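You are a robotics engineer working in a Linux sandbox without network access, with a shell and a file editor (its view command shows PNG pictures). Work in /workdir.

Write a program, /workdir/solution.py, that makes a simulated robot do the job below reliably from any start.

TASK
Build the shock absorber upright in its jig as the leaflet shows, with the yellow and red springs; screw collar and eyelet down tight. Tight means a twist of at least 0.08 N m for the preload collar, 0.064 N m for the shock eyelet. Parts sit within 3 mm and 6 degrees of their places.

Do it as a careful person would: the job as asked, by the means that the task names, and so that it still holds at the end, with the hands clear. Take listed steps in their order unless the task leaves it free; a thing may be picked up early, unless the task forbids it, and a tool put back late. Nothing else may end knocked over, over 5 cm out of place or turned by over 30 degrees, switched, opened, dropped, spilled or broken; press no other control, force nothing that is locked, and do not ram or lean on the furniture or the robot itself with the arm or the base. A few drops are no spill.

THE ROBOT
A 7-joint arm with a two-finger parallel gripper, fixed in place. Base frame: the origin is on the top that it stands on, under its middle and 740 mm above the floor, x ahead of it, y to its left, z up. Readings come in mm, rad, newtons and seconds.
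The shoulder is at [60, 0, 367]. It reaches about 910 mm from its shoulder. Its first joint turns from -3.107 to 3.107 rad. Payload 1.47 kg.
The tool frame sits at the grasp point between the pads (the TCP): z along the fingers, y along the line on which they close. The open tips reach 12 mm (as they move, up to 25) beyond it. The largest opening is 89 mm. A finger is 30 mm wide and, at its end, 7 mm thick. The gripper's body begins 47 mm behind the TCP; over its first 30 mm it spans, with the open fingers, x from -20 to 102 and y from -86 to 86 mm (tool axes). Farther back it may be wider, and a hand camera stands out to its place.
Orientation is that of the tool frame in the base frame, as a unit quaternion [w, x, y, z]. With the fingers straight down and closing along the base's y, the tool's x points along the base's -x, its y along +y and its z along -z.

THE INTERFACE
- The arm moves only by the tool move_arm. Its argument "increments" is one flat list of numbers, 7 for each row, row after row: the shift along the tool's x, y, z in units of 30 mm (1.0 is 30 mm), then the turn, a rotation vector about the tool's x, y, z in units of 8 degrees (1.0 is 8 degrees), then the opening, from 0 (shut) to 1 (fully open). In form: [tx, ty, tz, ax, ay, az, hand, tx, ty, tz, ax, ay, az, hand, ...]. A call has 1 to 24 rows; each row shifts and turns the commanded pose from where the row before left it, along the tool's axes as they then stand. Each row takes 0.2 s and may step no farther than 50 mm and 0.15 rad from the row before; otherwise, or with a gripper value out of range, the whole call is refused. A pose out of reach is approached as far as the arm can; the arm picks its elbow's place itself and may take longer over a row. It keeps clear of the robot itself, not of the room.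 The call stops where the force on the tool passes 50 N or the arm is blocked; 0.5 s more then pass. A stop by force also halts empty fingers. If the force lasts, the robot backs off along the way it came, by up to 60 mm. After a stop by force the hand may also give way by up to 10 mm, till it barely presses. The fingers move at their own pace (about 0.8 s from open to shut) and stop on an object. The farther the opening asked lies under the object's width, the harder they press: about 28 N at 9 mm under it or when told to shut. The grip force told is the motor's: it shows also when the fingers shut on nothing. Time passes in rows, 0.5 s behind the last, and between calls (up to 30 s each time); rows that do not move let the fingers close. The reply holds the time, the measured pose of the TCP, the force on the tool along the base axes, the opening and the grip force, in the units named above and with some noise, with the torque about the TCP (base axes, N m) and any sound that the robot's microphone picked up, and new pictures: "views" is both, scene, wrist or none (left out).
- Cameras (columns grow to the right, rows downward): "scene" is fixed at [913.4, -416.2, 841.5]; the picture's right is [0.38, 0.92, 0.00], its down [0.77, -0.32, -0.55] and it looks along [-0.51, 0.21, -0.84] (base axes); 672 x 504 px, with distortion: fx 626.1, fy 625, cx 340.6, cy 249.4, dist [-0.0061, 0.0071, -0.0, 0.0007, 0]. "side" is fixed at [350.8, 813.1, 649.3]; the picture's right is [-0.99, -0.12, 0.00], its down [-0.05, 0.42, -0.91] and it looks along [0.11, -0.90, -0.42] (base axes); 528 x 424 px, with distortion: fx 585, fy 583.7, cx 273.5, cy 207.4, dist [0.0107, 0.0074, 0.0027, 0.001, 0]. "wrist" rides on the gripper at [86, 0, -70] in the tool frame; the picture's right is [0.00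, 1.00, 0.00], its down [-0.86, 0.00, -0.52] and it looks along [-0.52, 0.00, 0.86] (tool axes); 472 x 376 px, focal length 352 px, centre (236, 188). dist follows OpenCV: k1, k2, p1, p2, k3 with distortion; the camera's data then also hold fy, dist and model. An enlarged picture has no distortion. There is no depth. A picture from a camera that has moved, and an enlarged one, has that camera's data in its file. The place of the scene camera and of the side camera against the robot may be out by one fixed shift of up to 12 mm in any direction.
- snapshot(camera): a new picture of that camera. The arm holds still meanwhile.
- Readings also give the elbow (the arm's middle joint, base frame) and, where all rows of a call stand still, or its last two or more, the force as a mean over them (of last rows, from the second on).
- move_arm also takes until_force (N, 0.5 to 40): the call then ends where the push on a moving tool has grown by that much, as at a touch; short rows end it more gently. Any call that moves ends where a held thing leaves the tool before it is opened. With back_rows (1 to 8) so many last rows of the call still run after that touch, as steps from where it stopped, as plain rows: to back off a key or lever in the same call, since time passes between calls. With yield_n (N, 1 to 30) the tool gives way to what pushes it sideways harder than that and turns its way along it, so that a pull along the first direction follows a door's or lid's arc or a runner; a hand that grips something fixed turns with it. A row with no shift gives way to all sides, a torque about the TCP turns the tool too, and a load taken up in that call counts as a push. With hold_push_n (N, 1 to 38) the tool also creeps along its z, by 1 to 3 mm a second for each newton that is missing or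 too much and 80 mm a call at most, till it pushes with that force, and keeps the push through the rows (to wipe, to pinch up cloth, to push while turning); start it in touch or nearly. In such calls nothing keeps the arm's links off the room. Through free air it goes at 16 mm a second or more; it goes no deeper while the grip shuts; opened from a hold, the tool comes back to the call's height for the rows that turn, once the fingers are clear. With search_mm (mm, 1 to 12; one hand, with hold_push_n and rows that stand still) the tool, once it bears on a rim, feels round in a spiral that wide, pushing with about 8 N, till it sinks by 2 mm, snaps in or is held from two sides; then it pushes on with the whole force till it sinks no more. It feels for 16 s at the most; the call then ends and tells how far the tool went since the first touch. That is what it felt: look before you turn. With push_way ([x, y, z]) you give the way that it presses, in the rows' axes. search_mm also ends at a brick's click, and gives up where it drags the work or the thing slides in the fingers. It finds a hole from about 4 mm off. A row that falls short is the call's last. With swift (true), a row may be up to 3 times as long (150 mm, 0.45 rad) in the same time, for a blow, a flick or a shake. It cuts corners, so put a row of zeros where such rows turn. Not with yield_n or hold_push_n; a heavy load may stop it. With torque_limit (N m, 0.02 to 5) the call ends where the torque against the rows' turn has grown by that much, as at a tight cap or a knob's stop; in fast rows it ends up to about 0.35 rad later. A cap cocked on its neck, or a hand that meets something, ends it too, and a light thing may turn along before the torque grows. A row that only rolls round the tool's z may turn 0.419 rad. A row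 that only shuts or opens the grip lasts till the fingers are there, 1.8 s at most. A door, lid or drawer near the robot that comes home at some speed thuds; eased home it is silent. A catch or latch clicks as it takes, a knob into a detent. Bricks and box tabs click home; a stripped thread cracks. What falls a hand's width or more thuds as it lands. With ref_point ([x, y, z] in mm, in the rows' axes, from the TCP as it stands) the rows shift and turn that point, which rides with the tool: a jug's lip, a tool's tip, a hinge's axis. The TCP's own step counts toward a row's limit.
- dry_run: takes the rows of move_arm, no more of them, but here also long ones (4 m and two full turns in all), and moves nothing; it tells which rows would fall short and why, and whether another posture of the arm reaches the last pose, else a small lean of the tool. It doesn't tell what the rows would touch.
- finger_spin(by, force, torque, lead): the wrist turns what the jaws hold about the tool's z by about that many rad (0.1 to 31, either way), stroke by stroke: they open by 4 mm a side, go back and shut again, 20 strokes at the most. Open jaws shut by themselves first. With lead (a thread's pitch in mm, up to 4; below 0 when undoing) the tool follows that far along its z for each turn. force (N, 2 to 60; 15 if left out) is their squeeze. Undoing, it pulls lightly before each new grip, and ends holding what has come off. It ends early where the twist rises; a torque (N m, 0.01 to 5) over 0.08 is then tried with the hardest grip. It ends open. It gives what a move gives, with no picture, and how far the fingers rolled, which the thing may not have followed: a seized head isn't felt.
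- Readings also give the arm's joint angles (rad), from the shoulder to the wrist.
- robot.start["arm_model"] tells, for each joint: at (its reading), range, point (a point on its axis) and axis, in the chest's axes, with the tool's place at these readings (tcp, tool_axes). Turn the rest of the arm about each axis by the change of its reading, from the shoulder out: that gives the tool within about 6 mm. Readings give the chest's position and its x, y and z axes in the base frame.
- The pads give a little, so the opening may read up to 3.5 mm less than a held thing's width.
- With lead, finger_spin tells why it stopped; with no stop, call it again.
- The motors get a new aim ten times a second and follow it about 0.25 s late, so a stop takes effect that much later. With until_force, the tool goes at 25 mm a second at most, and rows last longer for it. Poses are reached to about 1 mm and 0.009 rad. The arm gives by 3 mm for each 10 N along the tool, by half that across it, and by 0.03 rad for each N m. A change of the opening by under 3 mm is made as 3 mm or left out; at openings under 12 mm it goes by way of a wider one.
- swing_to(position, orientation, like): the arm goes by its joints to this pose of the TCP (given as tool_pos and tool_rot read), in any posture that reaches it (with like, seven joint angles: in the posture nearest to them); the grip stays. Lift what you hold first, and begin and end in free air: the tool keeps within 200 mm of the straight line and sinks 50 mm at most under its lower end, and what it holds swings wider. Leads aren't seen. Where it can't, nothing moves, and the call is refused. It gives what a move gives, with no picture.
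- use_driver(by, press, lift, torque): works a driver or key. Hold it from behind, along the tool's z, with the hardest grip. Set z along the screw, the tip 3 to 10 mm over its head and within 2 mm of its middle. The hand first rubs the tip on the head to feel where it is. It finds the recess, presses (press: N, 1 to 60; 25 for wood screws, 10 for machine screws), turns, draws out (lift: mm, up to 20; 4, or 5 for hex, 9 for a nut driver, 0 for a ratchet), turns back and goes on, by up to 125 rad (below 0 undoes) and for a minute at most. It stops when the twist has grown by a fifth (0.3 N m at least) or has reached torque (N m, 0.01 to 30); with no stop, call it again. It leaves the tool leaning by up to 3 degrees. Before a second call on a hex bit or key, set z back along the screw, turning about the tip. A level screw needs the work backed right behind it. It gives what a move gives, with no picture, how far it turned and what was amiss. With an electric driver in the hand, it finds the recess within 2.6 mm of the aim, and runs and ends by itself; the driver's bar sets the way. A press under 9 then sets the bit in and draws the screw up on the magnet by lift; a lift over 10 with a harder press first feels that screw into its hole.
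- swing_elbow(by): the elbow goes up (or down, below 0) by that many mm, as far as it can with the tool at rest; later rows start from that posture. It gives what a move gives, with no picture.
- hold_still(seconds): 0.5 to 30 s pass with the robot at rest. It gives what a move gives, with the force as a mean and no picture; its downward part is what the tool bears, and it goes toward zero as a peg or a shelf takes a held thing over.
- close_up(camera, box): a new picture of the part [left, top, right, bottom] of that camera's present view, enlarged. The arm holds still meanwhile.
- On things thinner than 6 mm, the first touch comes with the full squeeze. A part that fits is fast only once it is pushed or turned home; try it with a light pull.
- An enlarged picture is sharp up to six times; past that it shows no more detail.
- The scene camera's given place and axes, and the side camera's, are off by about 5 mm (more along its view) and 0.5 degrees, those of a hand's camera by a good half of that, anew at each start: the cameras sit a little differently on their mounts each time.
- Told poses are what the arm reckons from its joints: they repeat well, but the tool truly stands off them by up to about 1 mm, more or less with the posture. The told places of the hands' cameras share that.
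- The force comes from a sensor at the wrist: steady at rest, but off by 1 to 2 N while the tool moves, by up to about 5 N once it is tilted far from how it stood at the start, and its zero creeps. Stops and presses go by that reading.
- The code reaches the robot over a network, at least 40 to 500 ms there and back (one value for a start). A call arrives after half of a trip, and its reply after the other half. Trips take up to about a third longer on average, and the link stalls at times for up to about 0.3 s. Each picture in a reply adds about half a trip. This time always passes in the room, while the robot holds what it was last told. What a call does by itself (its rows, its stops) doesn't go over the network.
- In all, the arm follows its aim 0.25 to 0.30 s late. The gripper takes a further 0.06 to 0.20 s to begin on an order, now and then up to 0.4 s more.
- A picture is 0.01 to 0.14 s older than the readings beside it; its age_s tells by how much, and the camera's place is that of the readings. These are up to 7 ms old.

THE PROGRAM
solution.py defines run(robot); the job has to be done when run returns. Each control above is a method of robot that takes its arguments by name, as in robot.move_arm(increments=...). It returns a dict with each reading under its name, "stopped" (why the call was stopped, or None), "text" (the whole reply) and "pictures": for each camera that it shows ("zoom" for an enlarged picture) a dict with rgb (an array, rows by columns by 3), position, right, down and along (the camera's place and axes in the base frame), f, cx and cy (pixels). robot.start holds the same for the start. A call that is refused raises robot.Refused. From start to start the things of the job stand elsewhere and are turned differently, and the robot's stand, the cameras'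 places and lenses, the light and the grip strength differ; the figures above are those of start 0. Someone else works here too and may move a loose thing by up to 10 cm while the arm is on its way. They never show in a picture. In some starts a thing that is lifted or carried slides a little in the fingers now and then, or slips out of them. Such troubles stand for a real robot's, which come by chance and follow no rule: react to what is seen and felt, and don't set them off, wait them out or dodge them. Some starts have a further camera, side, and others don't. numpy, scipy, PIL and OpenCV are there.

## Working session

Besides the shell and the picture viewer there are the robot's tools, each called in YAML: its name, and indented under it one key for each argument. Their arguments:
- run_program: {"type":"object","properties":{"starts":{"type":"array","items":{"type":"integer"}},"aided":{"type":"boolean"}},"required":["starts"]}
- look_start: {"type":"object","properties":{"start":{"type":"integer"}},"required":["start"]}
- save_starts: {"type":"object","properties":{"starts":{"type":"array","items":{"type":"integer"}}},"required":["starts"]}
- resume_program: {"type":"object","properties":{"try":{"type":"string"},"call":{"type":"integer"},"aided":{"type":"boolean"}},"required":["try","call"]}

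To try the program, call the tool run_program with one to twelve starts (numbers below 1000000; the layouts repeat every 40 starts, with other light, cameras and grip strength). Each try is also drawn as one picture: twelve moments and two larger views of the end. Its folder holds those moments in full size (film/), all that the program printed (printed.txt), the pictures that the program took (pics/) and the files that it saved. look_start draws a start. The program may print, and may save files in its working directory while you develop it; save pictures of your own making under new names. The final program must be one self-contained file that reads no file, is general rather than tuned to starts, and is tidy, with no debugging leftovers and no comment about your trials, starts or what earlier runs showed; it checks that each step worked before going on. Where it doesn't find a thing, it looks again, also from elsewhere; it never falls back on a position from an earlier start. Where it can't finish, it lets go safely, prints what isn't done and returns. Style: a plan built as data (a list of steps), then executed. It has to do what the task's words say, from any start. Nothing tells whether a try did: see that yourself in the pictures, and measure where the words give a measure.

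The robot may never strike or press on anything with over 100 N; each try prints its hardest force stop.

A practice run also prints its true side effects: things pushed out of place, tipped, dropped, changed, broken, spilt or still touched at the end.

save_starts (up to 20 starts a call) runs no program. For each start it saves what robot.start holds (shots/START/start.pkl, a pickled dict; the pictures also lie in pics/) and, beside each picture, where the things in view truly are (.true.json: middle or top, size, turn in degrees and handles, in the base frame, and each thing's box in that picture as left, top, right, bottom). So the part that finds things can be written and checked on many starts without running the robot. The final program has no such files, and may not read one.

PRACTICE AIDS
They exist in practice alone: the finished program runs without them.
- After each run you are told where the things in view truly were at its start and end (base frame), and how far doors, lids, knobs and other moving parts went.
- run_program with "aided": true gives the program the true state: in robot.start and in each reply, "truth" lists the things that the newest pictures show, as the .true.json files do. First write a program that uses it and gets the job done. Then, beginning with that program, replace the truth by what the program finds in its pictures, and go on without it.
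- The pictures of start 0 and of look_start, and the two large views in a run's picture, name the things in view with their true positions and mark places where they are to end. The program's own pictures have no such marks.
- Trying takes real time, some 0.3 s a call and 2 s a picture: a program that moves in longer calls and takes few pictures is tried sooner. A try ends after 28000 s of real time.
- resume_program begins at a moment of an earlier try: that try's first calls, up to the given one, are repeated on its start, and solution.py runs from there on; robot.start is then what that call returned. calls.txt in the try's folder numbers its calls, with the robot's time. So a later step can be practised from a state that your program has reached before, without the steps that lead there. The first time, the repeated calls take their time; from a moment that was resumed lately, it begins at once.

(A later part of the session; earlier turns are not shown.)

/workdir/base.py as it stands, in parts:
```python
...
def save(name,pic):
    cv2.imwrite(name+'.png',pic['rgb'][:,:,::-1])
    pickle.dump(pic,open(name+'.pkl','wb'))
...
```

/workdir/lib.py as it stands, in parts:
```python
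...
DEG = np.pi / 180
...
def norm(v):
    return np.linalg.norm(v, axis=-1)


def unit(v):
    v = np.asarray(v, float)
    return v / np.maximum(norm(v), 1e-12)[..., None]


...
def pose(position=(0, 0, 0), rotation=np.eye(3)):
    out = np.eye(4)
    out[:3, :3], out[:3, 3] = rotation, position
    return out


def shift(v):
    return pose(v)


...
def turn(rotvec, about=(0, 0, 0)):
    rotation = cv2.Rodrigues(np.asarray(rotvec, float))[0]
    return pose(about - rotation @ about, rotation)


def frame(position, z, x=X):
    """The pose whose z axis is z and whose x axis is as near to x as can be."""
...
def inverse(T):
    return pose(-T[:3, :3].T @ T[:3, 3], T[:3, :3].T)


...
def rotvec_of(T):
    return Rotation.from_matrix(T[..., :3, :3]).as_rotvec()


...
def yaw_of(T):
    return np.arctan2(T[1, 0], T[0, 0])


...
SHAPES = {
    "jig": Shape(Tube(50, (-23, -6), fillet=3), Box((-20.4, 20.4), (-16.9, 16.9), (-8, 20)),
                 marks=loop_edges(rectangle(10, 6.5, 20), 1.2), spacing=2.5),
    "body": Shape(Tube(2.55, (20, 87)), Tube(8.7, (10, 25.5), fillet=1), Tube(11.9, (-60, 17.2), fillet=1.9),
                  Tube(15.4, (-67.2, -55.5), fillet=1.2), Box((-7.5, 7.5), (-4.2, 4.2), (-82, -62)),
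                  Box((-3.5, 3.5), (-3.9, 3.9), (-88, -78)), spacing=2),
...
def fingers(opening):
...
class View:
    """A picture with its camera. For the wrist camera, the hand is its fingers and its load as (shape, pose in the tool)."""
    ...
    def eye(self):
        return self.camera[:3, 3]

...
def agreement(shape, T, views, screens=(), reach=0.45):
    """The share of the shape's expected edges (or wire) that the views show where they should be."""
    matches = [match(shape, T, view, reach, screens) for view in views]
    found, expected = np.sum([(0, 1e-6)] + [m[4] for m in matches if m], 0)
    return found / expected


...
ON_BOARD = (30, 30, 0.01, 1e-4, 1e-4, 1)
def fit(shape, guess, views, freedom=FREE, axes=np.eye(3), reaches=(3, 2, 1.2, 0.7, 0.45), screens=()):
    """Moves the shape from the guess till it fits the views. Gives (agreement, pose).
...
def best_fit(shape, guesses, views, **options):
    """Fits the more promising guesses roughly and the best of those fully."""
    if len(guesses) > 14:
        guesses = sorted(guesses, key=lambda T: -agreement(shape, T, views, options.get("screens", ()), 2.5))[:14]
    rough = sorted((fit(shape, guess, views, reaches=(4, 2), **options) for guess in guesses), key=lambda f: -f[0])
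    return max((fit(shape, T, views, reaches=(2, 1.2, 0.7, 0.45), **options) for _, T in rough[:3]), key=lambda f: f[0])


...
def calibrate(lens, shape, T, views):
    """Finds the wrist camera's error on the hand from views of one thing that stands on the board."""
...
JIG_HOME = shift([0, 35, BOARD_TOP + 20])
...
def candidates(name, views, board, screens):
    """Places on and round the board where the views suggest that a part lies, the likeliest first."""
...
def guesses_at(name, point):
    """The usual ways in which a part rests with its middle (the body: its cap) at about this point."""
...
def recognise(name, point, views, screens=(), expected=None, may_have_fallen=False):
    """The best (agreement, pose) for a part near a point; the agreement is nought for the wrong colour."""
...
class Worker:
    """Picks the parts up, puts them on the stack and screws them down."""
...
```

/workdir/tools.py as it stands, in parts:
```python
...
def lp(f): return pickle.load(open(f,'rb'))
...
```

run_program:
  starts: [241,243,246,249,251,254,257,260,263,267,271,275]

```text
start 241: the program ran to its end; ended at 1160 s after 681 calls; force stops 0; side effects: none; picture: runs/048_start241/film.png
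truly, at the start (base frame, mm): shock body middle [678.0, 186.0, 26.0], turned -90.0 degrees; short spring middle [415.0, 274.0, 22.0], turned -87.0 degrees; spring coupler middle [519.0, -21.0, 15.0], turned -38.0 degrees; long red spring middle [295.0, -12.0, 43.0], turned 62.0 degrees; spring cup middle [334.0, 251.0, 15.0], turned -134.0 degrees; preload collar middle [764.0, 254.0, 15.0], turned -180.0 degrees; shock eyelet middle [422.0, 15.0, 14.0], turned 43.0 degrees; long green spring middle [290.0, 50.0, 43.0], turned 180.0 degrees; shock jig middle [500.0, 75.0, 28.0], turned 180.0 degrees; shock kit board middle [500.0, 110.0, 12.0], turned 180.0 degrees; shock leaflet middle [517.0, -211.0, 133.0], turned 176.0 degrees
truly, at the end (base frame, mm): shock body middle [500.0, 76.0, 115.0], turned 175.0 degrees; short spring middle [499.0, 77.0, 87.0], turned -122.0 degrees; spring coupler middle [500.0, 77.0, 107.0], turned -29.0 degrees; long red spring middle [501.0, 78.0, 145.0], turned 36.0 degrees; spring cup middle [500.0, 77.0, 182.0], turned 163.0 degrees; preload collar middle [500.0, 76.0, 67.0], turned -139.0 degrees; shock eyelet middle [500.0, 76.0, 207.0], turned -3.0 degrees; shock jig middle [500.0, 76.0, 28.0], turned 178.0 degrees; shock kit board middle [500.0, 110.0, 12.0], turned 180.0 degrees; long green spring middle [290.0, 50.0, 43.0], turned 180.0 degrees; shock leaflet middle [517.0, -211.0, 133.0], turned 176.0 degrees
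The shock absorber is built.

start 243: the program ran to its end; ended at 1293 s after 739 calls; force stops 0; side effects: none; picture: runs/048_start243/film.png
truly, at the start (base frame, mm): shock body middle [578.0, 136.0, 26.0], turned -90.0 degrees; short spring middle [518.0, -102.0, 22.0], turned 75.0 degrees; spring coupler middle [280.0, 73.0, 15.0], turned 159.0 degrees; long red spring middle [444.0, 188.0, 43.0], turned -83.0 degrees; spring cup middle [269.0, -43.0, 15.0], turned -46.0 degrees; preload collar middle [321.0, 200.0, 15.0], turned -41.0 degrees; shock eyelet middle [166.0, 219.0, 10.0], turned 58.0 degrees; shock leaflet middle [416.0, -253.0, 133.0], turned -177.0 degrees; shock jig middle [400.0, 25.0, 28.0], turned 180.0 degrees; shock kit board middle [400.0, 60.0, 12.0], turned 180.0 degrees; long green spring middle [190.0, 0.0, 43.0], turned 180.0 degrees
truly, at the end (base frame, mm): shock body middle [401.0, 26.0, 115.0], turned 176.0 degrees; short spring middle [401.0, 26.0, 87.0], turned 101.0 degrees; spring coupler middle [401.0, 26.0, 107.0], turned 156.0 degrees; long red spring middle [402.0, 26.0, 145.0], turned -113.0 degrees; spring cup middle [401.0, 26.0, 182.0], turned -66.0 degrees; preload collar middle [401.0, 26.0, 67.0], turned -143.0 degrees; shock eyelet middle [401.0, 26.0, 207.0], turned 178.0 degrees; shock jig middle [401.0, 26.0, 28.0], turned 179.0 degrees; shock kit board middle [400.0, 60.0, 12.0], turned 180.0 degrees; shock leaflet middle [416.0, -253.0, 133.0], turned -177.0 degrees; long green spring middle [190.0, 0.0, 43.0], turned 180.0 degrees
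The shock absorber is built.

start 246: the program ran to its end; ended at 1130 s after 748 calls; force stops 0; side effects: none; picture: runs/048_start246/film.png
truly, at the start (base frame, mm): shock body middle [678.0, 136.0, 26.0], turned -90.0 degrees; short spring middle [642.0, -42.0, 26.0], turned -178.0 degrees; spring coupler middle [369.0, 67.0, 15.0], turned -50.0 degrees; long red spring middle [386.0, -44.0, 43.0], turned 126.0 degrees; spring cup middle [382.0, 200.0, 15.0], turned -78.0 degrees; preload collar middle [448.0, 201.0, 15.0], turned 50.0 degrees; shock eyelet middle [555.0, 175.0, 14.0], turned -27.0 degrees; shock jig middle [500.0, 25.0, 28.0], turned 180.0 degrees; shock kit board middle [500.0, 60.0, 12.0], turned 180.0 degrees; long green spring middle [290.0, 0.0, 43.0], turned -180.0 degrees; shock leaflet middle [489.0, -225.0, 133.0], turned -177.0 degrees
truly, at the end (base frame, mm): shock body middle [500.0, 25.0, 115.0], turned 177.0 degrees; short spring middle [500.0, 25.0, 87.0], turned -167.0 degrees; spring coupler middle [500.0, 25.0, 107.0], turned -77.0 degrees; long red spring middle [500.0, 25.0, 145.0], turned 117.0 degrees; spring cup middle [501.0, 25.0, 182.0], turned -143.0 degrees; preload collar middle [500.0, 25.0, 67.0], turned 29.0 degrees; shock eyelet middle [500.0, 25.0, 207.0], turned -2.0 degrees; shock jig middle [500.0, 25.0, 28.0], turned 179.0 degrees; shock leaflet middle [489.0, -225.0, 133.0], turned -177.0 degrees; shock kit board middle [500.0, 60.0, 12.0], turned 180.0 degrees; long green spring middle [290.0, 0.0, 43.0], turned 180.0 degrees
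Trouble: the fingers did not close on the yellow spring as they should.
The shock absorber is built.

start 249: the program ran to its end; ended at 1129 s after 744 calls; force stops 0; side effects: none; picture: runs/048_start249/film.png
truly, at the start (base frame, mm): shock body middle [678.0, 186.0, 26.0], turned -90.0 degrees; short spring middle [730.0, 13.0, 26.0], turned 149.0 degrees; spring coupler middle [661.0, 6.0, 15.0], turned -169.0 degrees; long red spring middle [395.0, -73.0, 24.0], turned -129.0 degrees; spring cup middle [451.0, 257.0, 15.0], turned 54.0 degrees; preload collar middle [491.0, -19.0, 15.0], turned 53.0 degrees; shock eyelet middle [553.0, -12.0, 14.0], turned 106.0 degrees; shock kit board middle [500.0, 110.0, 12.0], turned 180.0 degrees; shock jig middle [500.0, 75.0, 28.0], turned 180.0 degrees; long green spring middle [290.0, 50.0, 43.0], turned 180.0 degrees
truly, at the end (base frame, mm): shock body middle [499.0, 76.0, 115.0], turned 177.0 degrees; short spring middle [500.0, 75.0, 87.0], turned 124.0 degrees; spring coupler middle [500.0, 76.0, 107.0], turned 176.0 degrees; long red spring middle [501.0, 76.0, 145.0], turned 95.0 degrees; spring cup middle [500.0, 76.0, 182.0], turned 20.0 degrees; preload collar middle [499.0, 76.0, 67.0], turned 49.0 degrees; shock eyelet middle [499.0, 76.0, 207.0], turned 178.0 degrees; shock jig middle [499.0, 76.0, 28.0], turned 179.0 degrees; shock kit board middle [500.0, 110.0, 12.0], turned 180.0 degrees; shock leaflet middle [600.0, -218.0, 133.0], turned 176.0 degrees; long green spring middle [290.0, 50.0, 43.0], turned 180.0 degrees
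Trouble: the fingers did not close on the yellow spring as they should.
The shock absorber is built.

start 251: the program ran to its end; ended at 1221 s after 824 calls; force stops 0; side effects: none; picture: runs/048_start251/film.png
truly, at the start (base frame, mm): shock body middle [678.0, 86.0, 26.0], turned -90.0 degrees; short spring middle [395.0, -131.0, 26.0], turned 151.0 degrees; spring coupler middle [689.0, -100.0, 15.0], turned 127.0 degrees; long red spring middle [264.0, 81.0, 43.0], turned -129.0 degrees; spring cup middle [305.0, -125.0, 15.0], turned 56.0 degrees; preload collar middle [500.0, 132.0, 15.0], turned -127.0 degrees; shock eyelet middle [433.0, 174.0, 6.0], turned -79.0 degrees
truly, at the end (base frame, mm): shock body middle [500.0, -24.0, 115.0], turned 176.0 degrees; short spring middle [500.0, -25.0, 87.0], turned -175.0 degrees; spring coupler middle [500.0, -25.0, 107.0], turned 151.0 degrees; long red spring middle [499.0, -24.0, 145.0], turned 169.0 degrees; spring cup middle [500.0, -24.0, 182.0], turned 54.0 degrees; preload collar middle [500.0, -24.0, 67.0], turned -164.0 degrees; shock eyelet middle [500.0, -24.0, 207.0], turned -1.0 degrees; shock jig middle [500.0, -24.0, 28.0], turned 179.0 degrees; shock kit board middle [500.0, 10.0, 12.0], turned 180.0 degrees; shock leaflet middle [391.0, -308.0, 133.0], turned 176.0 degrees; long green spring middle [290.0, -50.0, 43.0], turned 180.0 degrees
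Trouble: the wrist camera's views of the jig do not agree.
Trouble: the wrist camera's views of the jig do not agree.
Trouble: the fingers did not close on the coupler as they should.
The shock absorber is built.

start 254: the program ran to its end; ended at 1022 s after 704 calls; force stops 0; side effects: none; picture: runs/048_start254/film.png
truly, at the start (base frame, mm): shock body middle [678.0, 286.0, 26.0], turned -90.0 degrees; short spring middle [754.0, 123.0, 26.0], turned 13.0 degrees; spring coupler middle [547.0, 84.0, 15.0], turned -97.0 degrees; long red spring middle [390.0, 120.0, 43.0], turned -43.0 degrees; spring cup middle [640.0, 194.0, 15.0], turned -23.0 degrees; preload collar middle [377.0, 223.0, 15.0], turned 41.0 degrees; shock eyelet middle [274.0, 343.0, 14.0], turned 102.0 degrees; long green spring middle [290.0, 150.0, 43.0], turned -180.0 degrees
truly, at the end (base frame, mm): shock body middle [500.0, 176.0, 115.0], turned 174.0 degrees; short spring middle [500.0, 176.0, 87.0], turned 60.0 degrees; spring coupler middle [500.0, 176.0, 107.0], turned -73.0 degrees; long red spring middle [500.0, 176.0, 145.0], turned -30.0 degrees; spring cup middle [500.0, 176.0, 182.0], turned -59.0 degrees; preload collar middle [500.0, 176.0, 67.0], turned 35.0 degrees; shock eyelet middle [500.0, 176.0, 207.0], turned -4.0 degrees; shock jig middle [500.0, 176.0, 28.0], turned 177.0 degrees; shock kit board middle [500.0, 210.0, 12.0], turned 180.0 degrees; long green spring middle [290.0, 150.0, 43.0], turned 180.0 degrees; shock leaflet middle [425.0, -107.0, 133.0], turned 166.0 degrees
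The shock absorber is built.

start 257: the program ran to its end; ended at 1266 s after 721 calls; force stops 0; side effects: none; picture: runs/048_start257/film.png
truly, at the start (base frame, mm): shock body middle [611.0, -348.0, 26.0], turned -135.0 degrees; short spring middle [614.0, -269.0, 26.0], turned -141.0 degrees; spring coupler middle [272.0, -218.0, 15.0], turned -134.0 degrees; long red spring middle [323.0, -351.0, 43.0], turned -86.0 degrees; spring cup middle [384.0, -457.0, 11.0], turned 110.0 degrees; preload collar middle [441.0, -419.0, 15.0], turned 139.0 degrees; shock eyelet middle [392.0, -37.0, 14.0], turned -38.0 degrees; long green spring middle [240.0, -170.0, 43.0], turned 135.0 degrees; shock kit board middle [431.0, -276.0, 12.0], turned 135.0 degrees; shock jig middle [407.0, -300.0, 28.0], turned 135.0 degrees
truly, at the end (base frame, mm): shock body middle [407.0, -300.0, 115.0], turned 132.0 degrees; short spring middle [408.0, -300.0, 87.0], turned -143.0 degrees; spring coupler middle [408.0, -301.0, 107.0], turned -168.0 degrees; long red spring middle [408.0, -301.0, 145.0], turned -90.0 degrees; spring cup middle [408.0, -300.0, 182.0], turned 119.0 degrees; preload collar middle [407.0, -300.0, 67.0], turned 125.0 degrees; shock eyelet middle [407.0, -300.0, 207.0], turned -47.0 degrees; shock jig middle [407.0, -300.0, 28.0], turned 134.0 degrees; shock kit board middle [432.0, -276.0, 12.0], turned 135.0 degrees; long green spring middle [241.0, -170.0, 43.0], turned 135.0 degrees; shock leaflet middle [160.0, -482.0, 133.0], turned 146.0 degrees
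The shock absorber is built.

start 260: the program ran to its end; ended at 1156 s after 763 calls; force stops 0; side effects: none; picture: runs/048_start260/film.png
truly, at the start (base frame, mm): shock body middle [678.0, 236.0, 26.0], turned -90.0 degrees; short spring middle [391.0, 103.0, 26.0], turned 159.0 degrees; spring coupler middle [696.0, 77.0, 15.0], turned -74.0 degrees; long red spring middle [176.0, 247.0, 18.0], turned -90.0 degrees; spring cup middle [397.0, 296.0, 15.0], turned 117.0 degrees; preload collar middle [691.0, 304.0, 15.0], turned 43.0 degrees; shock eyelet middle [551.0, 284.0, 14.0], turned 103.0 degrees; shock leaflet middle [455.0, -167.0, 133.0], turned 179.0 degrees; shock jig middle [500.0, 125.0, 28.0], turned 180.0 degrees; long green spring middle [290.0, 100.0, 43.0], turned 180.0 degrees; shock kit board middle [500.0, 160.0, 12.0], turned 180.0 degrees
truly, at the end (base frame, mm): shock body middle [500.0, 126.0, 115.0], turned 176.0 degrees; short spring middle [500.0, 126.0, 87.0], turned -177.0 degrees; spring coupler middle [500.0, 125.0, 107.0], turned -103.0 degrees; long red spring middle [500.0, 124.0, 145.0], turned 121.0 degrees; spring cup middle [499.0, 125.0, 182.0], turned 84.0 degrees; preload collar middle [500.0, 126.0, 67.0], turned 69.0 degrees; shock eyelet middle [500.0, 126.0, 207.0], turned -2.0 degrees; shock jig middle [500.0, 126.0, 28.0], turned 179.0 degrees; shock kit board middle [500.0, 160.0, 12.0], turned 180.0 degrees; long green spring middle [290.0, 100.0, 43.0], turned 180.0 degrees; shock leaflet middle [455.0, -167.0, 133.0], turned 179.0 degrees
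Trouble: the fingers did not close on the coupler as they should.
The shock absorber is built.

start 263: the program ran to its end; ended at 1285 s after 743 calls; force stops 0; side effects: none; picture: runs/048_start263/film.png
truly, at the start (base frame, mm): shock body middle [678.0, 186.0, 26.0], turned -90.0 degrees; short spring middle [696.0, 47.0, 26.0], turned 100.0 degrees; spring coupler middle [405.0, 35.0, 15.0], turned -15.0 degrees; long red spring middle [351.0, 96.0, 43.0], turned -166.0 degrees; spring cup middle [213.0, 211.0, 12.0], turned -49.0 degrees; preload collar middle [276.0, 141.0, 15.0], turned 20.0 degrees; shock eyelet middle [429.0, 239.0, 14.0], turned 171.0 degrees; long green spring middle [290.0, 50.0, 43.0], turned 180.0 degrees; shock kit board middle [500.0, 110.0, 12.0], turned 180.0 degrees; shock jig middle [500.0, 75.0, 28.0], turned 180.0 degrees
truly, at the end (base frame, mm): shock body middle [500.0, 75.0, 115.0], turned 176.0 degrees; short spring middle [501.0, 76.0, 87.0], turned 70.0 degrees; spring coupler middle [501.0, 75.0, 107.0], turned -45.0 degrees; long red spring middle [501.0, 74.0, 145.0], turned 174.0 degrees; spring cup middle [501.0, 75.0, 182.0], turned -127.0 degrees; preload collar middle [500.0, 75.0, 67.0], turned 35.0 degrees; shock eyelet middle [500.0, 75.0, 207.0], turned 178.0 degrees; shock jig middle [500.0, 75.0, 28.0], turned 179.0 degrees; shock kit board middle [500.0, 110.0, 12.0], turned 180.0 degrees; long green spring middle [290.0, 50.0, 43.0], turned 180.0 degrees; shock leaflet middle [364.0, -169.0, 133.0], turned 176.0 degrees
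Trouble: the fingers did not close on the collar as they should.
The shock absorber is built.

start 267: the program ran to its end; ended at 1022 s after 681 calls; force stops 0; side effects: none; picture: runs/048_start267/film.png
truly, at the start (base frame, mm): shock body middle [678.0, 286.0, 26.0], turned -90.0 degrees; short spring middle [580.0, 31.0, 18.0], turned -50.0 degrees; spring coupler middle [580.0, 365.0, 13.0], turned -13.0 degrees; long red spring middle [285.0, 228.0, 43.0], turned -175.0 degrees; spring cup middle [314.0, 86.0, 15.0], turned 85.0 degrees; preload collar middle [456.0, 56.0, 13.0], turned 172.0 degrees; shock eyelet middle [600.0, 154.0, 14.0], turned 40.0 degrees; shock leaflet middle [536.0, -132.0, 133.0], turned -173.0 degrees; shock jig middle [500.0, 175.0, 28.0], turned 180.0 degrees; long green spring middle [290.0, 150.0, 43.0], turned 180.0 degrees; shock kit board middle [500.0, 210.0, 12.0], turned 180.0 degrees
truly, at the end (base frame, mm): shock body middle [500.0, 176.0, 115.0], turned 175.0 degrees; short spring middle [500.0, 176.0, 87.0], turned -42.0 degrees; spring coupler middle [500.0, 177.0, 107.0], turned 24.0 degrees; long red spring middle [501.0, 176.0, 145.0], turned 144.0 degrees; spring cup middle [500.0, 176.0, 182.0], turned 66.0 degrees; preload collar middle [500.0, 176.0, 67.0], turned -149.0 degrees; shock eyelet middle [500.0, 176.0, 207.0], turned -3.0 degrees; shock jig middle [500.0, 176.0, 28.0], turned 177.0 degrees; shock kit board middle [500.0, 210.0, 12.0], turned 180.0 degrees; long green spring middle [290.0, 150.0, 43.0], turned 180.0 degrees; shock leaflet middle [536.0, -132.0, 133.0], turned -173.0 degrees
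The shock absorber is built.

start 271: the program ran to its end; ended at 1385 s after 816 calls; force stops 0; side effects: none; picture: runs/048_start271/film.png
truly, at the start (base frame, mm): shock body middle [678.0, 286.0, 26.0], turned -90.0 degrees; short spring middle [624.0, 378.0, 22.0], turned 91.0 degrees; spring coupler middle [365.0, 219.0, 15.0], turned 88.0 degrees; long red spring middle [320.0, 79.0, 43.0], turned 54.0 degrees; spring cup middle [502.0, 338.0, 15.0], turned 176.0 degrees; preload collar middle [557.0, 79.0, 15.0], turned -80.0 degrees; shock eyelet middle [287.0, 373.0, 6.0], turned 74.0 degrees; long green spring middle [290.0, 150.0, 43.0], turned 180.0 degrees; shock jig middle [500.0, 175.0, 28.0], turned 180.0 degrees; shock kit board middle [500.0, 210.0, 12.0], turned 180.0 degrees
truly, at the end (base frame, mm): shock body middle [499.0, 176.0, 115.0], turned 176.0 degrees; short spring middle [500.0, 176.0, 87.0], turned 118.0 degrees; spring coupler middle [500.0, 176.0, 107.0], turned 66.0 degrees; long red spring middle [499.0, 175.0, 145.0], turned 15.0 degrees; spring cup middle [500.0, 176.0, 182.0], turned 152.0 degrees; preload collar middle [499.0, 176.0, 67.0], turned -80.0 degrees; shock eyelet middle [499.0, 176.0, 207.0], turned -2.0 degrees; shock jig middle [499.0, 176.0, 28.0], turned 179.0 degrees; shock kit board middle [500.0, 210.0, 12.0], turned 180.0 degrees; long green spring middle [290.0, 150.0, 43.0], turned 180.0 degrees; shock leaflet middle [561.0, -122.0, 133.0], turned 176.0 degrees
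Trouble: the eyelet slipped out of the fingers.
The shock absorber is built.

start 275: the program ran to its end; ended at 1186 s after 684 calls; force stops 0; side effects: none; picture: runs/048_start275/film.png
truly, at the start (base frame, mm): shock body middle [628.0, 286.0, 26.0], turned -90.0 degrees; short spring middle [696.0, 101.0, 26.0], turned -77.0 degrees; spring coupler middle [519.0, 348.0, 15.0], turned -115.0 degrees; long red spring middle [331.0, 212.0, 43.0], turned 14.0 degrees; spring cup middle [238.0, 230.0, 15.0], turned 14.0 degrees; preload collar middle [288.0, 86.0, 15.0], turned 179.0 degrees; shock eyelet middle [432.0, 348.0, 14.0], turned -142.0 degrees; shock leaflet middle [487.0, -96.0, 133.0], turned -180.0 degrees; shock jig middle [450.0, 175.0, 28.0], turned 180.0 degrees; shock kit board middle [450.0, 210.0, 12.0], turned 180.0 degrees; long green spring middle [240.0, 150.0, 43.0], turned 180.0 degrees
truly, at the end (base frame, mm): shock body middle [449.0, 176.0, 115.0], turned 176.0 degrees; short spring middle [448.0, 176.0, 87.0], turned -102.0 degrees; spring coupler middle [449.0, 177.0, 107.0], turned -163.0 degrees; long red spring middle [449.0, 178.0, 145.0], turned 14.0 degrees; spring cup middle [449.0, 177.0, 182.0], turned 23.0 degrees; preload collar middle [449.0, 176.0, 67.0], turned 161.0 degrees; shock eyelet middle [449.0, 176.0, 207.0], turned 179.0 degrees; shock jig middle [449.0, 176.0, 28.0], turned 179.0 degrees; shock kit board middle [450.0, 210.0, 12.0], turned 180.0 degrees; shock leaflet middle [487.0, -96.0, 133.0], turned -180.0 degrees; long green spring middle [240.0, 150.0, 43.0], turned 180.0 degrees
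The shock absorber is built.
```

```bash
cd /workdir && python3 - <<'EOF'
import glob,json,numpy as np
from PIL import Image,ImageDraw
def pics(s):
    calls=[l.split() for l in open('runs/048_start%d/calls.txt'%s)]
    pc=[(int(c[0]),float(c[1]),c[3]) for c in calls if c[3] in('snapshot','close_up')]
    fs=[f for f in sorted(glob.glob('runs/048_start%d/pics/*.png'%s),key=lambda f:int(f.split('/')[-1].split('_')[0])) if not f.split('/')[-1].startswith('000')]
    return list(zip(pc,fs))
P=pics(251)[:21]
W,H=220,175
m=Image.new('RGB',(W*7,H*3))
for k,((n,t,kind),f) in enumerate(P):
    im=Image.open(f).convert('RGB').resize((W,H)); ImageDraw.Draw(im).text((3,3),'%.0fs %s'%(t,f.split('/')[-1]),fill=(255,255,0)); m.paste(im,(k%7*W,k//7*H))
m.save('tmp/m.png')
EOF
cat src/30_vision.py | sed -n '1,232p'
```

```text
# ---------------------------------------------------------------- seeing

def smooth(image, sigma):
    return cv2.GaussianBlur(image, (0, 0), sigma)


def sample(image, uv):
    """The image's values at the pixel places uv (... x 2); nought outside."""
    flat = np.clip(uv, -9, 9999).astype(np.float32).reshape(-1, uv.shape[-2], 2)
    values = cv2.remap(image, flat, None, cv2.INTER_LINEAR)
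    return values.reshape(uv.shape[:-1] + image.shape[2:])


class Lens:
    """What has been learnt about a camera: its colour cast, and its error on the hand."""

    def __init__(self):
        self.gain = np.ones(3, np.float32)
        self.error = np.eye(4)


class View:
    """A picture with its camera. For the wrist camera, the hand is its fingers and its load as (shape, pose in the tool)."""

    def __init__(self, picture, lens, tool=None, hand=()):
        self.rgb, self.lens, self.tool, self.hand = np.asarray(picture["rgb"]), lens, tool, hand
        self.told = pose(picture["position"], np.column_stack([picture[k] for k in ("right", "down", "along")]))
        self.focal = np.array([picture["f"], picture.get("fy") or picture["f"]], float)
        self.centre = np.array([picture["cx"], picture["cy"]], float) - 0.5
        self.size = np.array(self.rgb.shape[1::-1])
        self.masks = {}

    @property
    def camera(self):
        return self.told if self.tool is None else self.tool @ self.lens.error @ inverse(self.tool) @ self.told

    @property
    def eye(self):
        return self.camera[:3, 3]

    def from_hand(self):
        """The same view as one of the hand's load, with the tool frame in place of the base frame."""
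        view = copy.copy(self)
        view.told, view.tool, view.hand = inverse(self.tool) @ self.told, np.eye(4), self.hand[:1]
        return view

    def project(self, points):
        local = moved(inverse(self.camera), points)
        return self.centre + self.focal * local[..., :2] / np.maximum(local[..., 2:], 1e-3)

    def pixel(self, point):
        """Millimetres per pixel at a point."""
        return norm(point - self.eye) / self.focal[0]

    def sees(self, points, screens=()):
        """Which points lie in the picture and behind neither the hand nor a screen (shape, pose)."""
        uv, eye = self.project(points), self.eye
        seen = np.all((uv > 2) & (uv < self.size - 3), 1)
        for shape, T in [*((shape, self.tool @ T) for shape, T in self.hand), *screens]:
            seen[seen] = ~shape.hides(moved(inverse(T), points[seen]), moved(inverse(T), eye))
        return seen

    def image(self):
        return smooth(self.rgb.astype(np.float32) * self.lens.gain, 0.9)

    def edges(self):
        """Squared contrast times (cos, sin) of twice its direction, in units of a faint edge."""
        level = smooth(self.image.mean(2), 4)[..., None] + 25
        gx, gy = (cv2.Sobel(self.image, cv2.CV_32F, *order) / level for order in ((1, 0), (0, 1)))
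        field = np.dstack([np.sum(gx * gx - gy * gy, 2), np.sum(2 * gx * gy, 2)])
        return field / np.float32(max(0.15 ** 2, 6 * np.median(norm(field))))

    def paleness(self):
        """High on the grey board and the white leaflet, low on wood, walls and floor."""
        red, blue = self.image[..., 0], self.image[..., 2]
        return smooth((blue - red - 8) / (blue + red + 20), 1)

    def mask(self, colour):
        """How surely each pixel has this colour, from 0 to 1."""
        if colour not in self.masks:
            r, g, b = np.moveaxis(self.image, 2, 0)
            grey = (r + g + b) / 3
            if colour == "red":
                excess = (r - np.maximum(g, b)) / (r + 12) - 0.36
            elif colour == "green":
                excess = (g - np.maximum(r, b)) / (g + 12) - 0.14
            elif colour == "blue":
                excess = (b - r) / (b + 12) - 0.38
            elif colour == "yellow":
                yellowness = (g - b) / (g + 8)
                around = cv2.morphologyEx(smooth(yellowness, 2), cv2.MORPH_OPEN, np.ones((25, 25), np.uint8))
                excess = np.minimum(yellowness - 0.34 - 0.6 * np.clip(around, 0, 0.3), 0.26 - np.abs(g / (r + 1) - 0.82))
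            else:
                excess = np.minimum(0.56 - grey / np.percentile(grey, 85), 0.29 - np.ptp(self.image, axis=2) / (grey + 20))
            self.masks[colour] = np.clip(0.5 + 5 * excess, 0, 1).astype(np.float32)
        return self.masks[colour]


def doubled_normal(direction):
    """(cos, sin) of twice the angle of the normal to an image direction."""
    x, y = np.moveaxis(unit(direction), -1, 0)
    return np.stack([y * y - x * x, -2 * x * y], -1)


def visible_outline(shape, T, view, screens):
    points, directions, weights = shape.outline(moved(inverse(T), view.eye))
    points, directions = moved(T, points), directions @ T[:3, :3].T
    seen = view.sees(points, screens)
    return points[seen], directions[seen], weights[seen]


def match_edges(shape, T, view, reach, screens):
    """Pairs the shape's edges with those of the picture.

    Gives points, the directions across their edges, the picture's offsets along these, weights,
    and the (found, expected) amount of edge."""
    points, directions, weights = visible_outline(shape, T, view, screens)
    if len(points) < 8:
        return None
    across = unit(np.cross(directions, points - view.eye))
    pixel = view.pixel(points.mean(0))
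    reach = max(reach, 0.9 * pixel)
    step = max(0.6 * pixel, reach / 14)
    offsets = step * np.arange(-np.ceil(2 * reach / step) - 1, np.ceil(2 * reach / step) + 2)
    uv = view.project(points)
    lines = uv[:, None] + offsets[:, None] * (view.project(points + across) - uv)[:, None]
    normal = doubled_normal(view.project(points + 0.5 * directions) - uv)
    strength = np.sqrt(np.maximum(np.sum(sample(view.edges, lines) * normal[:, None], 2), 0))
    before, here, after = strength[:, :-2], strength[:, 1:-1], strength[:, 2:]
    places = offsets[1:-1] + step * np.clip(0.5 * (after - before) / np.maximum(2 * here - before - after, 1e-6), -1, 1)
    merit = ((here > before) & (here >= after)) * here ** 2 / (here ** 2 + 1) * np.exp(-0.5 * (places / reach) ** 2)
    best = np.arange(len(points)), np.argmax(merit * here ** 0.3, 1)
    found = weights * merit[best]
    return points, across, places[best], found, (found.sum(), weights.sum())


def match_wire(spring, T, view, reach, screens):
    """As match_edges, for a spring: pairs its wire with the pixels of its colour, both ways."""
    points, directions = moved(T, spring.wire), spring.wire_way @ T[:3, :3].T
    seen = view.sees(points, screens)
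    rows, columns = np.nonzero(view.mask(spring.colour) > 0.5)
    if seen.sum() < 20 or len(rows) < 20:
        return None
    points, directions = points[seen], directions[seen]
    across = unit(np.cross(directions, points - view.eye))
    uv = view.project(points)
    stride = view.project(points + across) - uv
    pixels = np.column_stack([columns, rows])
    pixels = pixels[np.all((pixels > uv.min(0) - 8 * norm(stride).max()) & (pixels < uv.max(0) + 8 * norm(stride).max()), 1)]
    if len(pixels) < 20:
        return None
    pixels = pixels[np.random.default_rng(0).permutation(len(pixels))[:1500]]
    own = np.r_[cKDTree(uv).query(pixels)[1], np.arange(len(uv))]
    partner = np.vstack([pixels, pixels[cKDTree(pixels).query(uv)[1]]])
    offsets = np.sum((partner - uv[own]) * stride[own], 1) / norm(stride[own]) ** 2
    apart = norm(partner - uv[own]) / norm(stride[own])
    slack = np.r_[np.full(len(pixels), spring.WIRE + 0.5 * view.pixel(T[:3, 3])), np.full(len(uv), 0.6)]
    near = 1 / (1 + (np.maximum(apart - slack, 0) / max(reach, 0.4)) ** 2)
    share = np.r_[np.full(len(pixels), 0.4 * len(uv) / len(pixels)), np.full(len(uv), 0.2)]
    covered = near[:len(pixels)].mean() * near[len(pixels):].mean()
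    return points[own], across[own], offsets, share * near, (covered * len(uv), len(uv))


def match(shape, *arguments):
    return (match_wire if isinstance(shape, Spring) else match_edges)(shape, *arguments)


def agreement(shape, T, views, screens=(), reach=0.45):
    """The share of the shape's expected edges (or wire) that the views show where they should be."""
    matches = [match(shape, T, view, reach, screens) for view in views]
    found, expected = np.sum([(0, 1e-6)] + [m[4] for m in matches if m], 0)
    return found / expected


FREE = (30, 30, 30, 1, 1, 1)
ON_BOARD = (30, 30, 0.01, 1e-4, 1e-4, 1)


def fit(shape, guess, views, freedom=FREE, axes=np.eye(3), reaches=(3, 2, 1.2, 0.7, 0.45), screens=()):
    """Moves the shape from the guess till it fits the views. Gives (agreement, pose).

    Freedom tells how far it may be expected to shift along and turn about the given axes."""
    T = guess
    spring_back = np.diag(1 / np.square(freedom))
    for reach in np.repeat(reaches, 2):
        away = np.r_[(T - guess)[:3, 3] @ axes, rotvec_of(T @ inverse(guess)) @ axes]
        H, g = spring_back + np.diag([0.5, 0.5, 0.5, 150, 150, 150]), -spring_back @ away
        for found in filter(None, (match(shape, T, view, reach, screens) for view in views)):
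            points, across, offsets, weights, _ = found
            J = np.hstack([across @ axes, np.cross(points - T[:3, 3], across) @ axes])
            H, g = H + 4 * (J.T * weights) @ J, g + 4 * (J.T * weights) @ offsets
        step = np.linalg.solve(H, g)
        T = shift(axes @ step[:3]) @ turn(axes @ step[3:], T[:3, 3]) @ T
    return agreement(shape, T, views, screens), T


def best_fit(shape, guesses, views, **options):
    """Fits the more promising guesses roughly and the best of those fully."""
    if len(guesses) > 14:
        guesses = sorted(guesses, key=lambda T: -agreement(shape, T, views, options.get("screens", ()), 2.5))[:14]
    rough = sorted((fit(shape, guess, views, reaches=(4, 2), **options) for guess in guesses), key=lambda f: -f[0])
    return max((fit(shape, T, views, reaches=(2, 1.2, 0.7, 0.45), **options) for _, T in rough[:3]), key=lambda f: f[0])


def shifted(T):
    """Guesses round a pose."""
    return [shift([x, y, 0]) @ T for x in (0, -3, 3) for y in (0, -3, 3)]


def calibrate(lens, shape, T, views):
    """Finds the wrist camera's error on the hand from views of one thing that stands on the board."""
    spring_back = np.diag(1 / np.square([3, 3, 3, 0.006, 0.006, 0.006]))
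    for reach in np.repeat((4, 3, 2, 1.2, 0.7, 0.45), 3):
        H, g = np.eye(9) * 0.1, np.zeros(9)
        H[:6, :6] += spring_back
        g[:6] -= spring_back @ np.r_[lens.error[:3, 3], rotvec_of(lens.error)]
        for view in views:
            found = match(shape, T, view, reach, ())
            if found:
                points, across, offsets, weights, _ = found
                local, way = moved(inverse(view.tool), points), across @ view.tool[:3, :3]
                J = np.column_stack([-way, -np.cross(local, way), across[:, :2], np.cross(points - T[:3, 3], across)[:, 2]])
                H, g = H + (J.T * weights) @ J, g + (J.T * weights) @ offsets
        step = np.linalg.solve(H, g)
        lens.error = shift(step[:3]) @ turn(step[3:6]) @ lens.error
        T = shift([*step[6:8], 0]) @ turn(Z * step[8], T[:3, 3]) @ T
    return T
```

View /workdir/tmp/m.png

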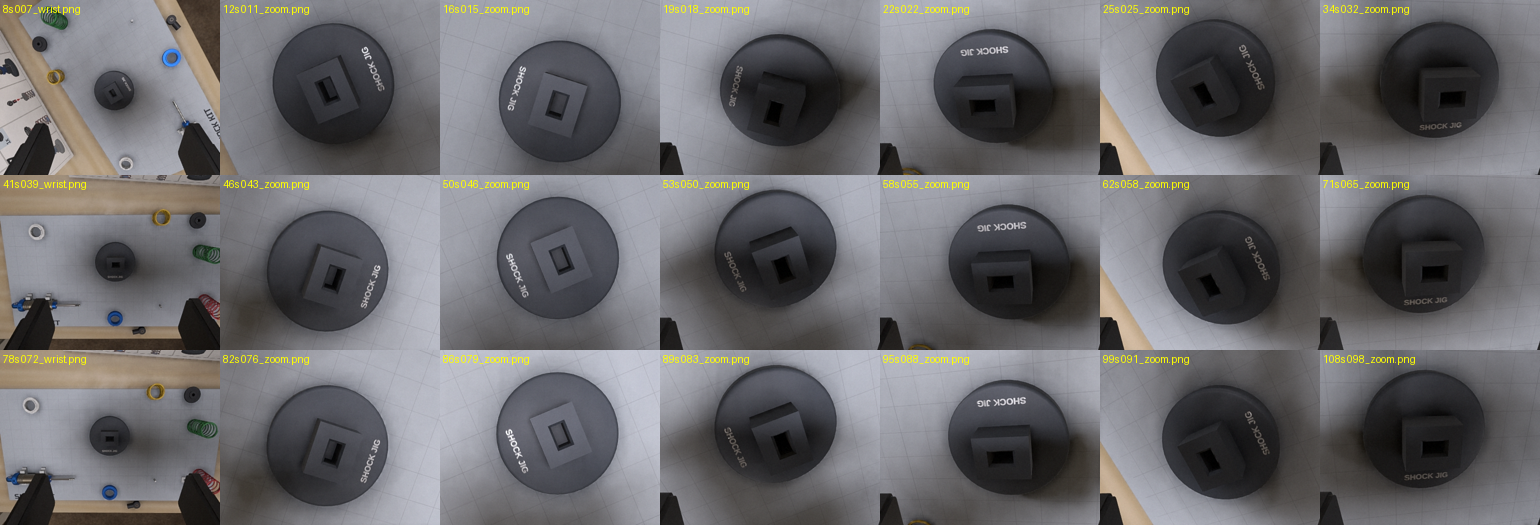

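save_starts:
  starts: [251]

```text
shots/251: start.pkl, pics/000_scene.true.json, pics/000_wrist.true.json, pics/000_side.true.json
```

```bash
cd /workdir && cat > tmp/t10.py <<'EOF'
import sys; sys.path.insert(0,'.'); sys.path.insert(0,'tmp')
from lib import *
import glob,json,pickle,types
from PIL import Image
from tools import lp
__import__('signal').alarm(500)
def pics(d):
    calls=[l.split() for l in open(d+'/calls.txt')]
    pc=[(int(c[0]),float(c[1]),c[3]) for c in calls if c[3] in('snapshot','close_up')]
    fs=[f for f in sorted(glob.glob(d+'/pics/*.png'),key=lambda f:int(f.split('/')[-1].split('_')[0])) if not f.split('/')[-1].startswith('000')]
    return list(zip(pc,fs))
def load(f,arm):
    c=json.load(open(f[:-4]+'.json')); c['rgb']=np.array(Image.open(f).convert('RGB'))
    v=View(c,arm.lens); return View(c,arm.lens,v.told@inverse(arm.mount),[(fingers(89),np.eye(4))])
if __name__=='__main__':
  w=Worker(types.SimpleNamespace(start=lp('shots/251/start.pkl'))); arm=w.arm
  P=pics('runs/048_start251'); board=frame([500,10,0],Z,-X)
  for r in range(3):
    arm.lens.error=np.eye(4)
    V=[load(f,arm) for _,f in P[7*r:7*r+7]]
    score,jig=recognise('jig',np.array([500,-25,22.]),V[:1]); print('first %.2f'%score,jig[:3,3].round(1),round(yaw_of(jig)/DEG))
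    for guess in (jig,board@JIG_HOME):
        arm.lens.error=np.eye(4)
        T=calibrate(arm.lens,SHAPES['jig'],guess,V[1:])
        print('   ',T[:3,3].round(1),round(yaw_of(T)/DEG,1),[round(agreement(SHAPES['jig'],T,[v],reach=0.9),2) for v in V[1:]],arm.lens.error[:3,3].round(2),(rotvec_of(arm.lens.error)/DEG).round(2))
EOF
python3 tmp/t10.py
```

```text
first 0.79 [506.8 -22.1  28. ] -180
    [505.7 -21.3  28. ] -179.8 [np.float64(0.94), np.float64(0.3), np.float64(0.29), np.float64(0.31), np.float64(0.87), np.float64(0.32)] [-0.39  1.77  1.51] [0.38 0.   0.29]
    [499.9 -25.2  28. ] -179.9 [np.float64(0.93), np.float64(0.95), np.float64(0.86), np.float64(0.82), np.float64(0.87), np.float64(0.85)] [ 2.65 -4.36  3.61] [0.29 0.03 0.29]
first 0.77 [493.4 -20.7  28. ] -179
    [496.  -20.1  28. ] -179.4 [np.float64(0.82), np.float64(0.27), np.float64(0.24), np.float64(0.24), np.float64(0.29), np.float64(0.65)] [-4.02 -1.48  0.87] [-0.31  2.21 -0.14]
    [499.9 -25.2  28. ] 180.0 [np.float64(0.89), np.float64(0.92), np.float64(0.87), np.float64(0.82), np.float64(0.84), np.float64(0.84)] [ 2.71 -4.53  3.7 ] [ 0.24 -0.04  0.29]
first 0.81 [493.7 -20.8  28. ] 0
    [499.9 -25.1  28. ] -0.0 [np.float64(0.89), np.float64(0.93), np.float64(0.88), np.float64(0.83), np.float64(0.83), np.float64(0.83)] [ 2.5  -4.45  3.53] [0.27 0.06 0.29]
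    [499.9 -25.1  28. ] 180.0 [np.float64(0.89), np.float64(0.93), np.float64(0.89), np.float64(0.83), np.float64(0.83), np.float64(0.83)] [ 2.5  -4.44  3.54] [0.27 0.06 0.29]
```

```bash
cd /workdir && cat > tmp/t11.py <<'EOF'
import sys; sys.path.insert(0,'.'); sys.path.insert(0,'tmp')
from t10 import *
import lib,time,re
src=open('src/30_vision.py').read(); code=src[src.index('def calibrate('):]
def variant(reaches):
    ns=dict(vars(lib)); exec(code.replace('(4, 3, 2, 1.2, 0.7, 0.45)',reaches),ns); return ns['calibrate']
VAR={'old':variant('(4, 3, 2, 1.2, 0.7, 0.45)'),'w9':variant('(9, 6, 4, 3, 2, 1.2, 0.7, 0.45)'),'w14':variant('(14, 9, 6, 4, 3, 2, 1.2, 0.7, 0.45)')}
w=Worker(types.SimpleNamespace(start=lp('shots/251/start.pkl'))); arm=w.arm
rng=np.random.default_rng(int(sys.argv[1])); res={k:[] for k in VAR}; tm={k:0 for k in VAR}; dev={k:[] for k in VAR}
ds=[d for d in sorted(glob.glob('runs/04[78]_start*')) if glob.glob(d+'/calls.txt')][int(sys.argv[1])::2]
for d in ds:
    P=pics(d)
    if len(P)<7: continue
    k0=next(i for i,(c,f) in enumerate(P) if c[2]=='close_up')-1
    V=[load(f,arm) for c,f in P[k0:k0+7] if c[2]=='close_up' or f==P[k0][1]]
    told=[v.told for v in V]
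    v=V[1]; p=v.eye+v.told[:3,2]*(22-v.eye[2])/v.told[2,2]
    arm.lens.error=np.eye(4); jig=recognise('jig',np.array([*(V[0].eye+V[0].told[:3,2]*(22-V[0].eye[2])/V[0].told[2,2])[:2],22]),V[:1])[1]
    ref=None
    for name in ('w9','old','w14'):
        arm.lens.error=np.eye(4); T=VAR[name](arm.lens,SHAPES['jig'],jig,V[1:])
        if min(agreement(SHAPES['jig'],T,[v],reach=0.9) for v in V[1:])>0.5: ref,E=T,arm.lens.error.copy(); break
    if ref is None: print(d,'no ref'); continue
    line='%s err %.1f %.2f |'%(d[-3:],norm(E[:3,3]),norm(rotvec_of(E))/DEG)
    for size in (3,7,10):
        new=shift(size*unit(rng.normal(size=3)))@turn(size/15*DEG*unit(rng.normal(size=3)))
        for v,t in zip(V,told): v.told=v.tool@inverse(new)@E@inverse(v.tool)@t
        arm.lens.error=np.eye(4); first=fit(SHAPES['jig'],best_fit(SHAPES['jig'],guesses_at('jig',ref[:3,3]),V[:1],freedom=ON_BOARD)[1],V[:1],ON_BOARD)[1]
        first=pose(first[:3,3],ref[:3,:3])
        for name,f in VAR.items():
            arm.lens.error=np.eye(4); t0=time.time(); T=f(arm.lens,SHAPES['jig'],first,V[1:]); tm[name]+=time.time()-t0
            ok=min(agreement(SHAPES['jig'],T,[v],reach=0.9) for v in V[1:])>0.4; res[name].append((size,ok)); line+=' %d'%ok
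            if ok: dev[name].append(norm((arm.lens.error-new)[:3,3]))
        line+=' |'
    print(line,flush=True)
for k in VAR: print(k,{s:'%d/%d'%(sum(o for z,o in res[k] if z==s),sum(z==s for z,o in res[k])) for s in (3,7,10)},'%.1fs each'%(tm[k]/len(res[k])),'dev max %.2f'%max(dev[k]))
EOF
(OMP_NUM_THREADS=1 python3 tmp/t11.py 0 > tmp/o1.txt 2>&1 &  OMP_NUM_THREADS=1 python3 tmp/t11.py 1 > tmp/o2.txt 2>&1; wait); cat tmp/o1.txt tmp/o2.txt | tail -40
```

```text
200 err 1.8 0.26 | 1 1 1 | 1 1 1 | 0 1 1 |
208 err 1.9 0.13 | 1 1 1 | 1 1 1 | 1 1 1 |
216 err 1.5 0.47 | 1 1 1 | 1 1 1 | 0 1 1 |
225 err 4.7 0.30 | 1 1 1 | 1 1 1 | 0 1 1 |
233 err 2.1 0.20 | 1 1 1 | 0 1 1 | 1 1 1 |
241 err 1.9 0.11 | 1 1 1 | 1 1 1 | 1 1 1 |
246 err 4.9 0.21 | 1 1 1 | 0 1 1 | 0 1 1 |
251 err 6.3 0.41 | 1 1 1 | 0 1 1 | 1 1 1 |
257 err 1.7 0.22 | 1 1 1 | 1 1 1 | 1 1 1 |
263 err 5.1 0.16 | 1 1 1 | 1 1 1 | 1 1 1 |
271 err 3.6 0.34 | 1 1 1 | 0 1 1 | 1 1 1 |
old {3: '11/11', 7: '7/11', 10: '7/11'} 0.4s each dev max 1.50
w9 {3: '11/11', 7: '11/11', 10: '11/11'} 0.6s each dev max 0.26
w14 {3: '11/11', 7: '11/11', 10: '11/11'} 0.6s each dev max 0.26
204 err 1.3 0.39 | 1 1 1 | 1 1 1 | 0 1 1 |
212 err 4.3 0.41 | 1 1 1 | 1 1 1 | 0 1 1 |
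222 err 2.9 0.32 | 1 1 1 | 0 1 1 | 0 0 1 |
229 err 4.1 0.44 | 1 1 1 | 1 1 1 | 1 1 1 |
237 err 3.0 0.27 | 1 1 1 | 1 1 1 | 1 1 1 |
243 err 8.0 0.21 | 1 1 1 | 1 1 1 | 1 1 1 |
249 err 2.3 0.36 | 1 1 1 | 1 1 1 | 1 1 1 |
254 err 1.6 0.45 | 1 1 1 | 1 1 1 | 0 1 1 |
260 err 2.9 0.50 | 1 1 1 | 1 1 1 | 1 1 1 |
267 err 5.8 0.18 | 1 1 1 | 1 1 1 | 0 1 1 |
275 err 5.5 0.46 | 1 1 1 | 1 1 1 | 0 1 1 |
old {3: '11/11', 7: '10/11', 10: '5/11'} 0.4s each dev max 0.26
w9 {3: '11/11', 7: '11/11', 10: '10/11'} 0.6s each dev max 0.26
w14 {3: '11/11', 7: '11/11', 10: '11/11'} 0.7s each dev max 0.26
```

```bash
cd /workdir && sed -i 's/np.repeat((4, 3, 2, 1.2, 0.7, 0.45), 3)/np.repeat((14, 9, 6, 4, 3, 2, 1.2, 0.7, 0.45), 3)/' src/30_vision.py && python3 build.py && diff -r tmp/src_047 src; cat > tmp/t12.py <<'EOF'
import sys; sys.path.insert(0,'.'); sys.path.insert(0,'tmp')
from t10 import *
def look(d,name):
    """Where the part is seen in each survey after the first, against the first."""
    w=Worker(types.SimpleNamespace(start=lp('shots/251/start.pkl'))); arm=w.arm
    P=pics(d); groups=[]; run=[]
    for c,f in P+[((0,0,'x'),'')]:
        if c[2]=='snapshot': run.append((c,f))
        else:
            if len(run)>=5: groups.append(run)
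            run=[]
    out=[]
    for g in groups:
        V=[load(f,arm) for c,f in g[:6]]; B=frame(np.mean([v.eye for v in V],0)*[1,1,0],Z,-X)
        r=max((recognise(name,p,V) for p in candidates(name,V,B,())[:4]),key=lambda r:r[0],default=(0,np.eye(4)))
        out.append('%.0fs %.2f %s'%(g[0][0][1],r[0],r[1][:2,3].round().tolist()))
    print(d[-3:],name,'; '.join(out),flush=True)
for a in sys.argv[1:]:
    d,n=a.split(':'); look(glob.glob('runs/'+d)[0],n.replace('_',' '))
EOF
python3 tmp/t12.py 048*246:yellow_spring 048*249:yellow_spring 048*263:collar 048*251:coupler 048*260:coupler
```

```text
diff -r tmp/src_047/30_vision.py src/30_vision.py
216c216
<     for reach in np.repeat((4, 3, 2, 1.2, 0.7, 0.45), 3):
---
>     for reach in np.repeat((14, 9, 6, 4, 3, 2, 1.2, 0.7, 0.45), 3):
246 yellow spring 40s 1.00 [643.0, -41.0]; 493s 0.99 [575.0, -21.0]
249 yellow spring 41s 0.98 [729.0, 10.0]; 499s 0.86 [716.0, 94.0]
263 collar 46s 0.75 [279.0, 145.0]; 216s 0.00 [322.0, 159.0]
251 coupler 112s 0.69 [683.0, -96.0]; 619s 0.66 [714.0, -41.0]
260 coupler 46s 0.67 [692.0, 78.0]; 588s 0.68 [624.0, 141.0]
```

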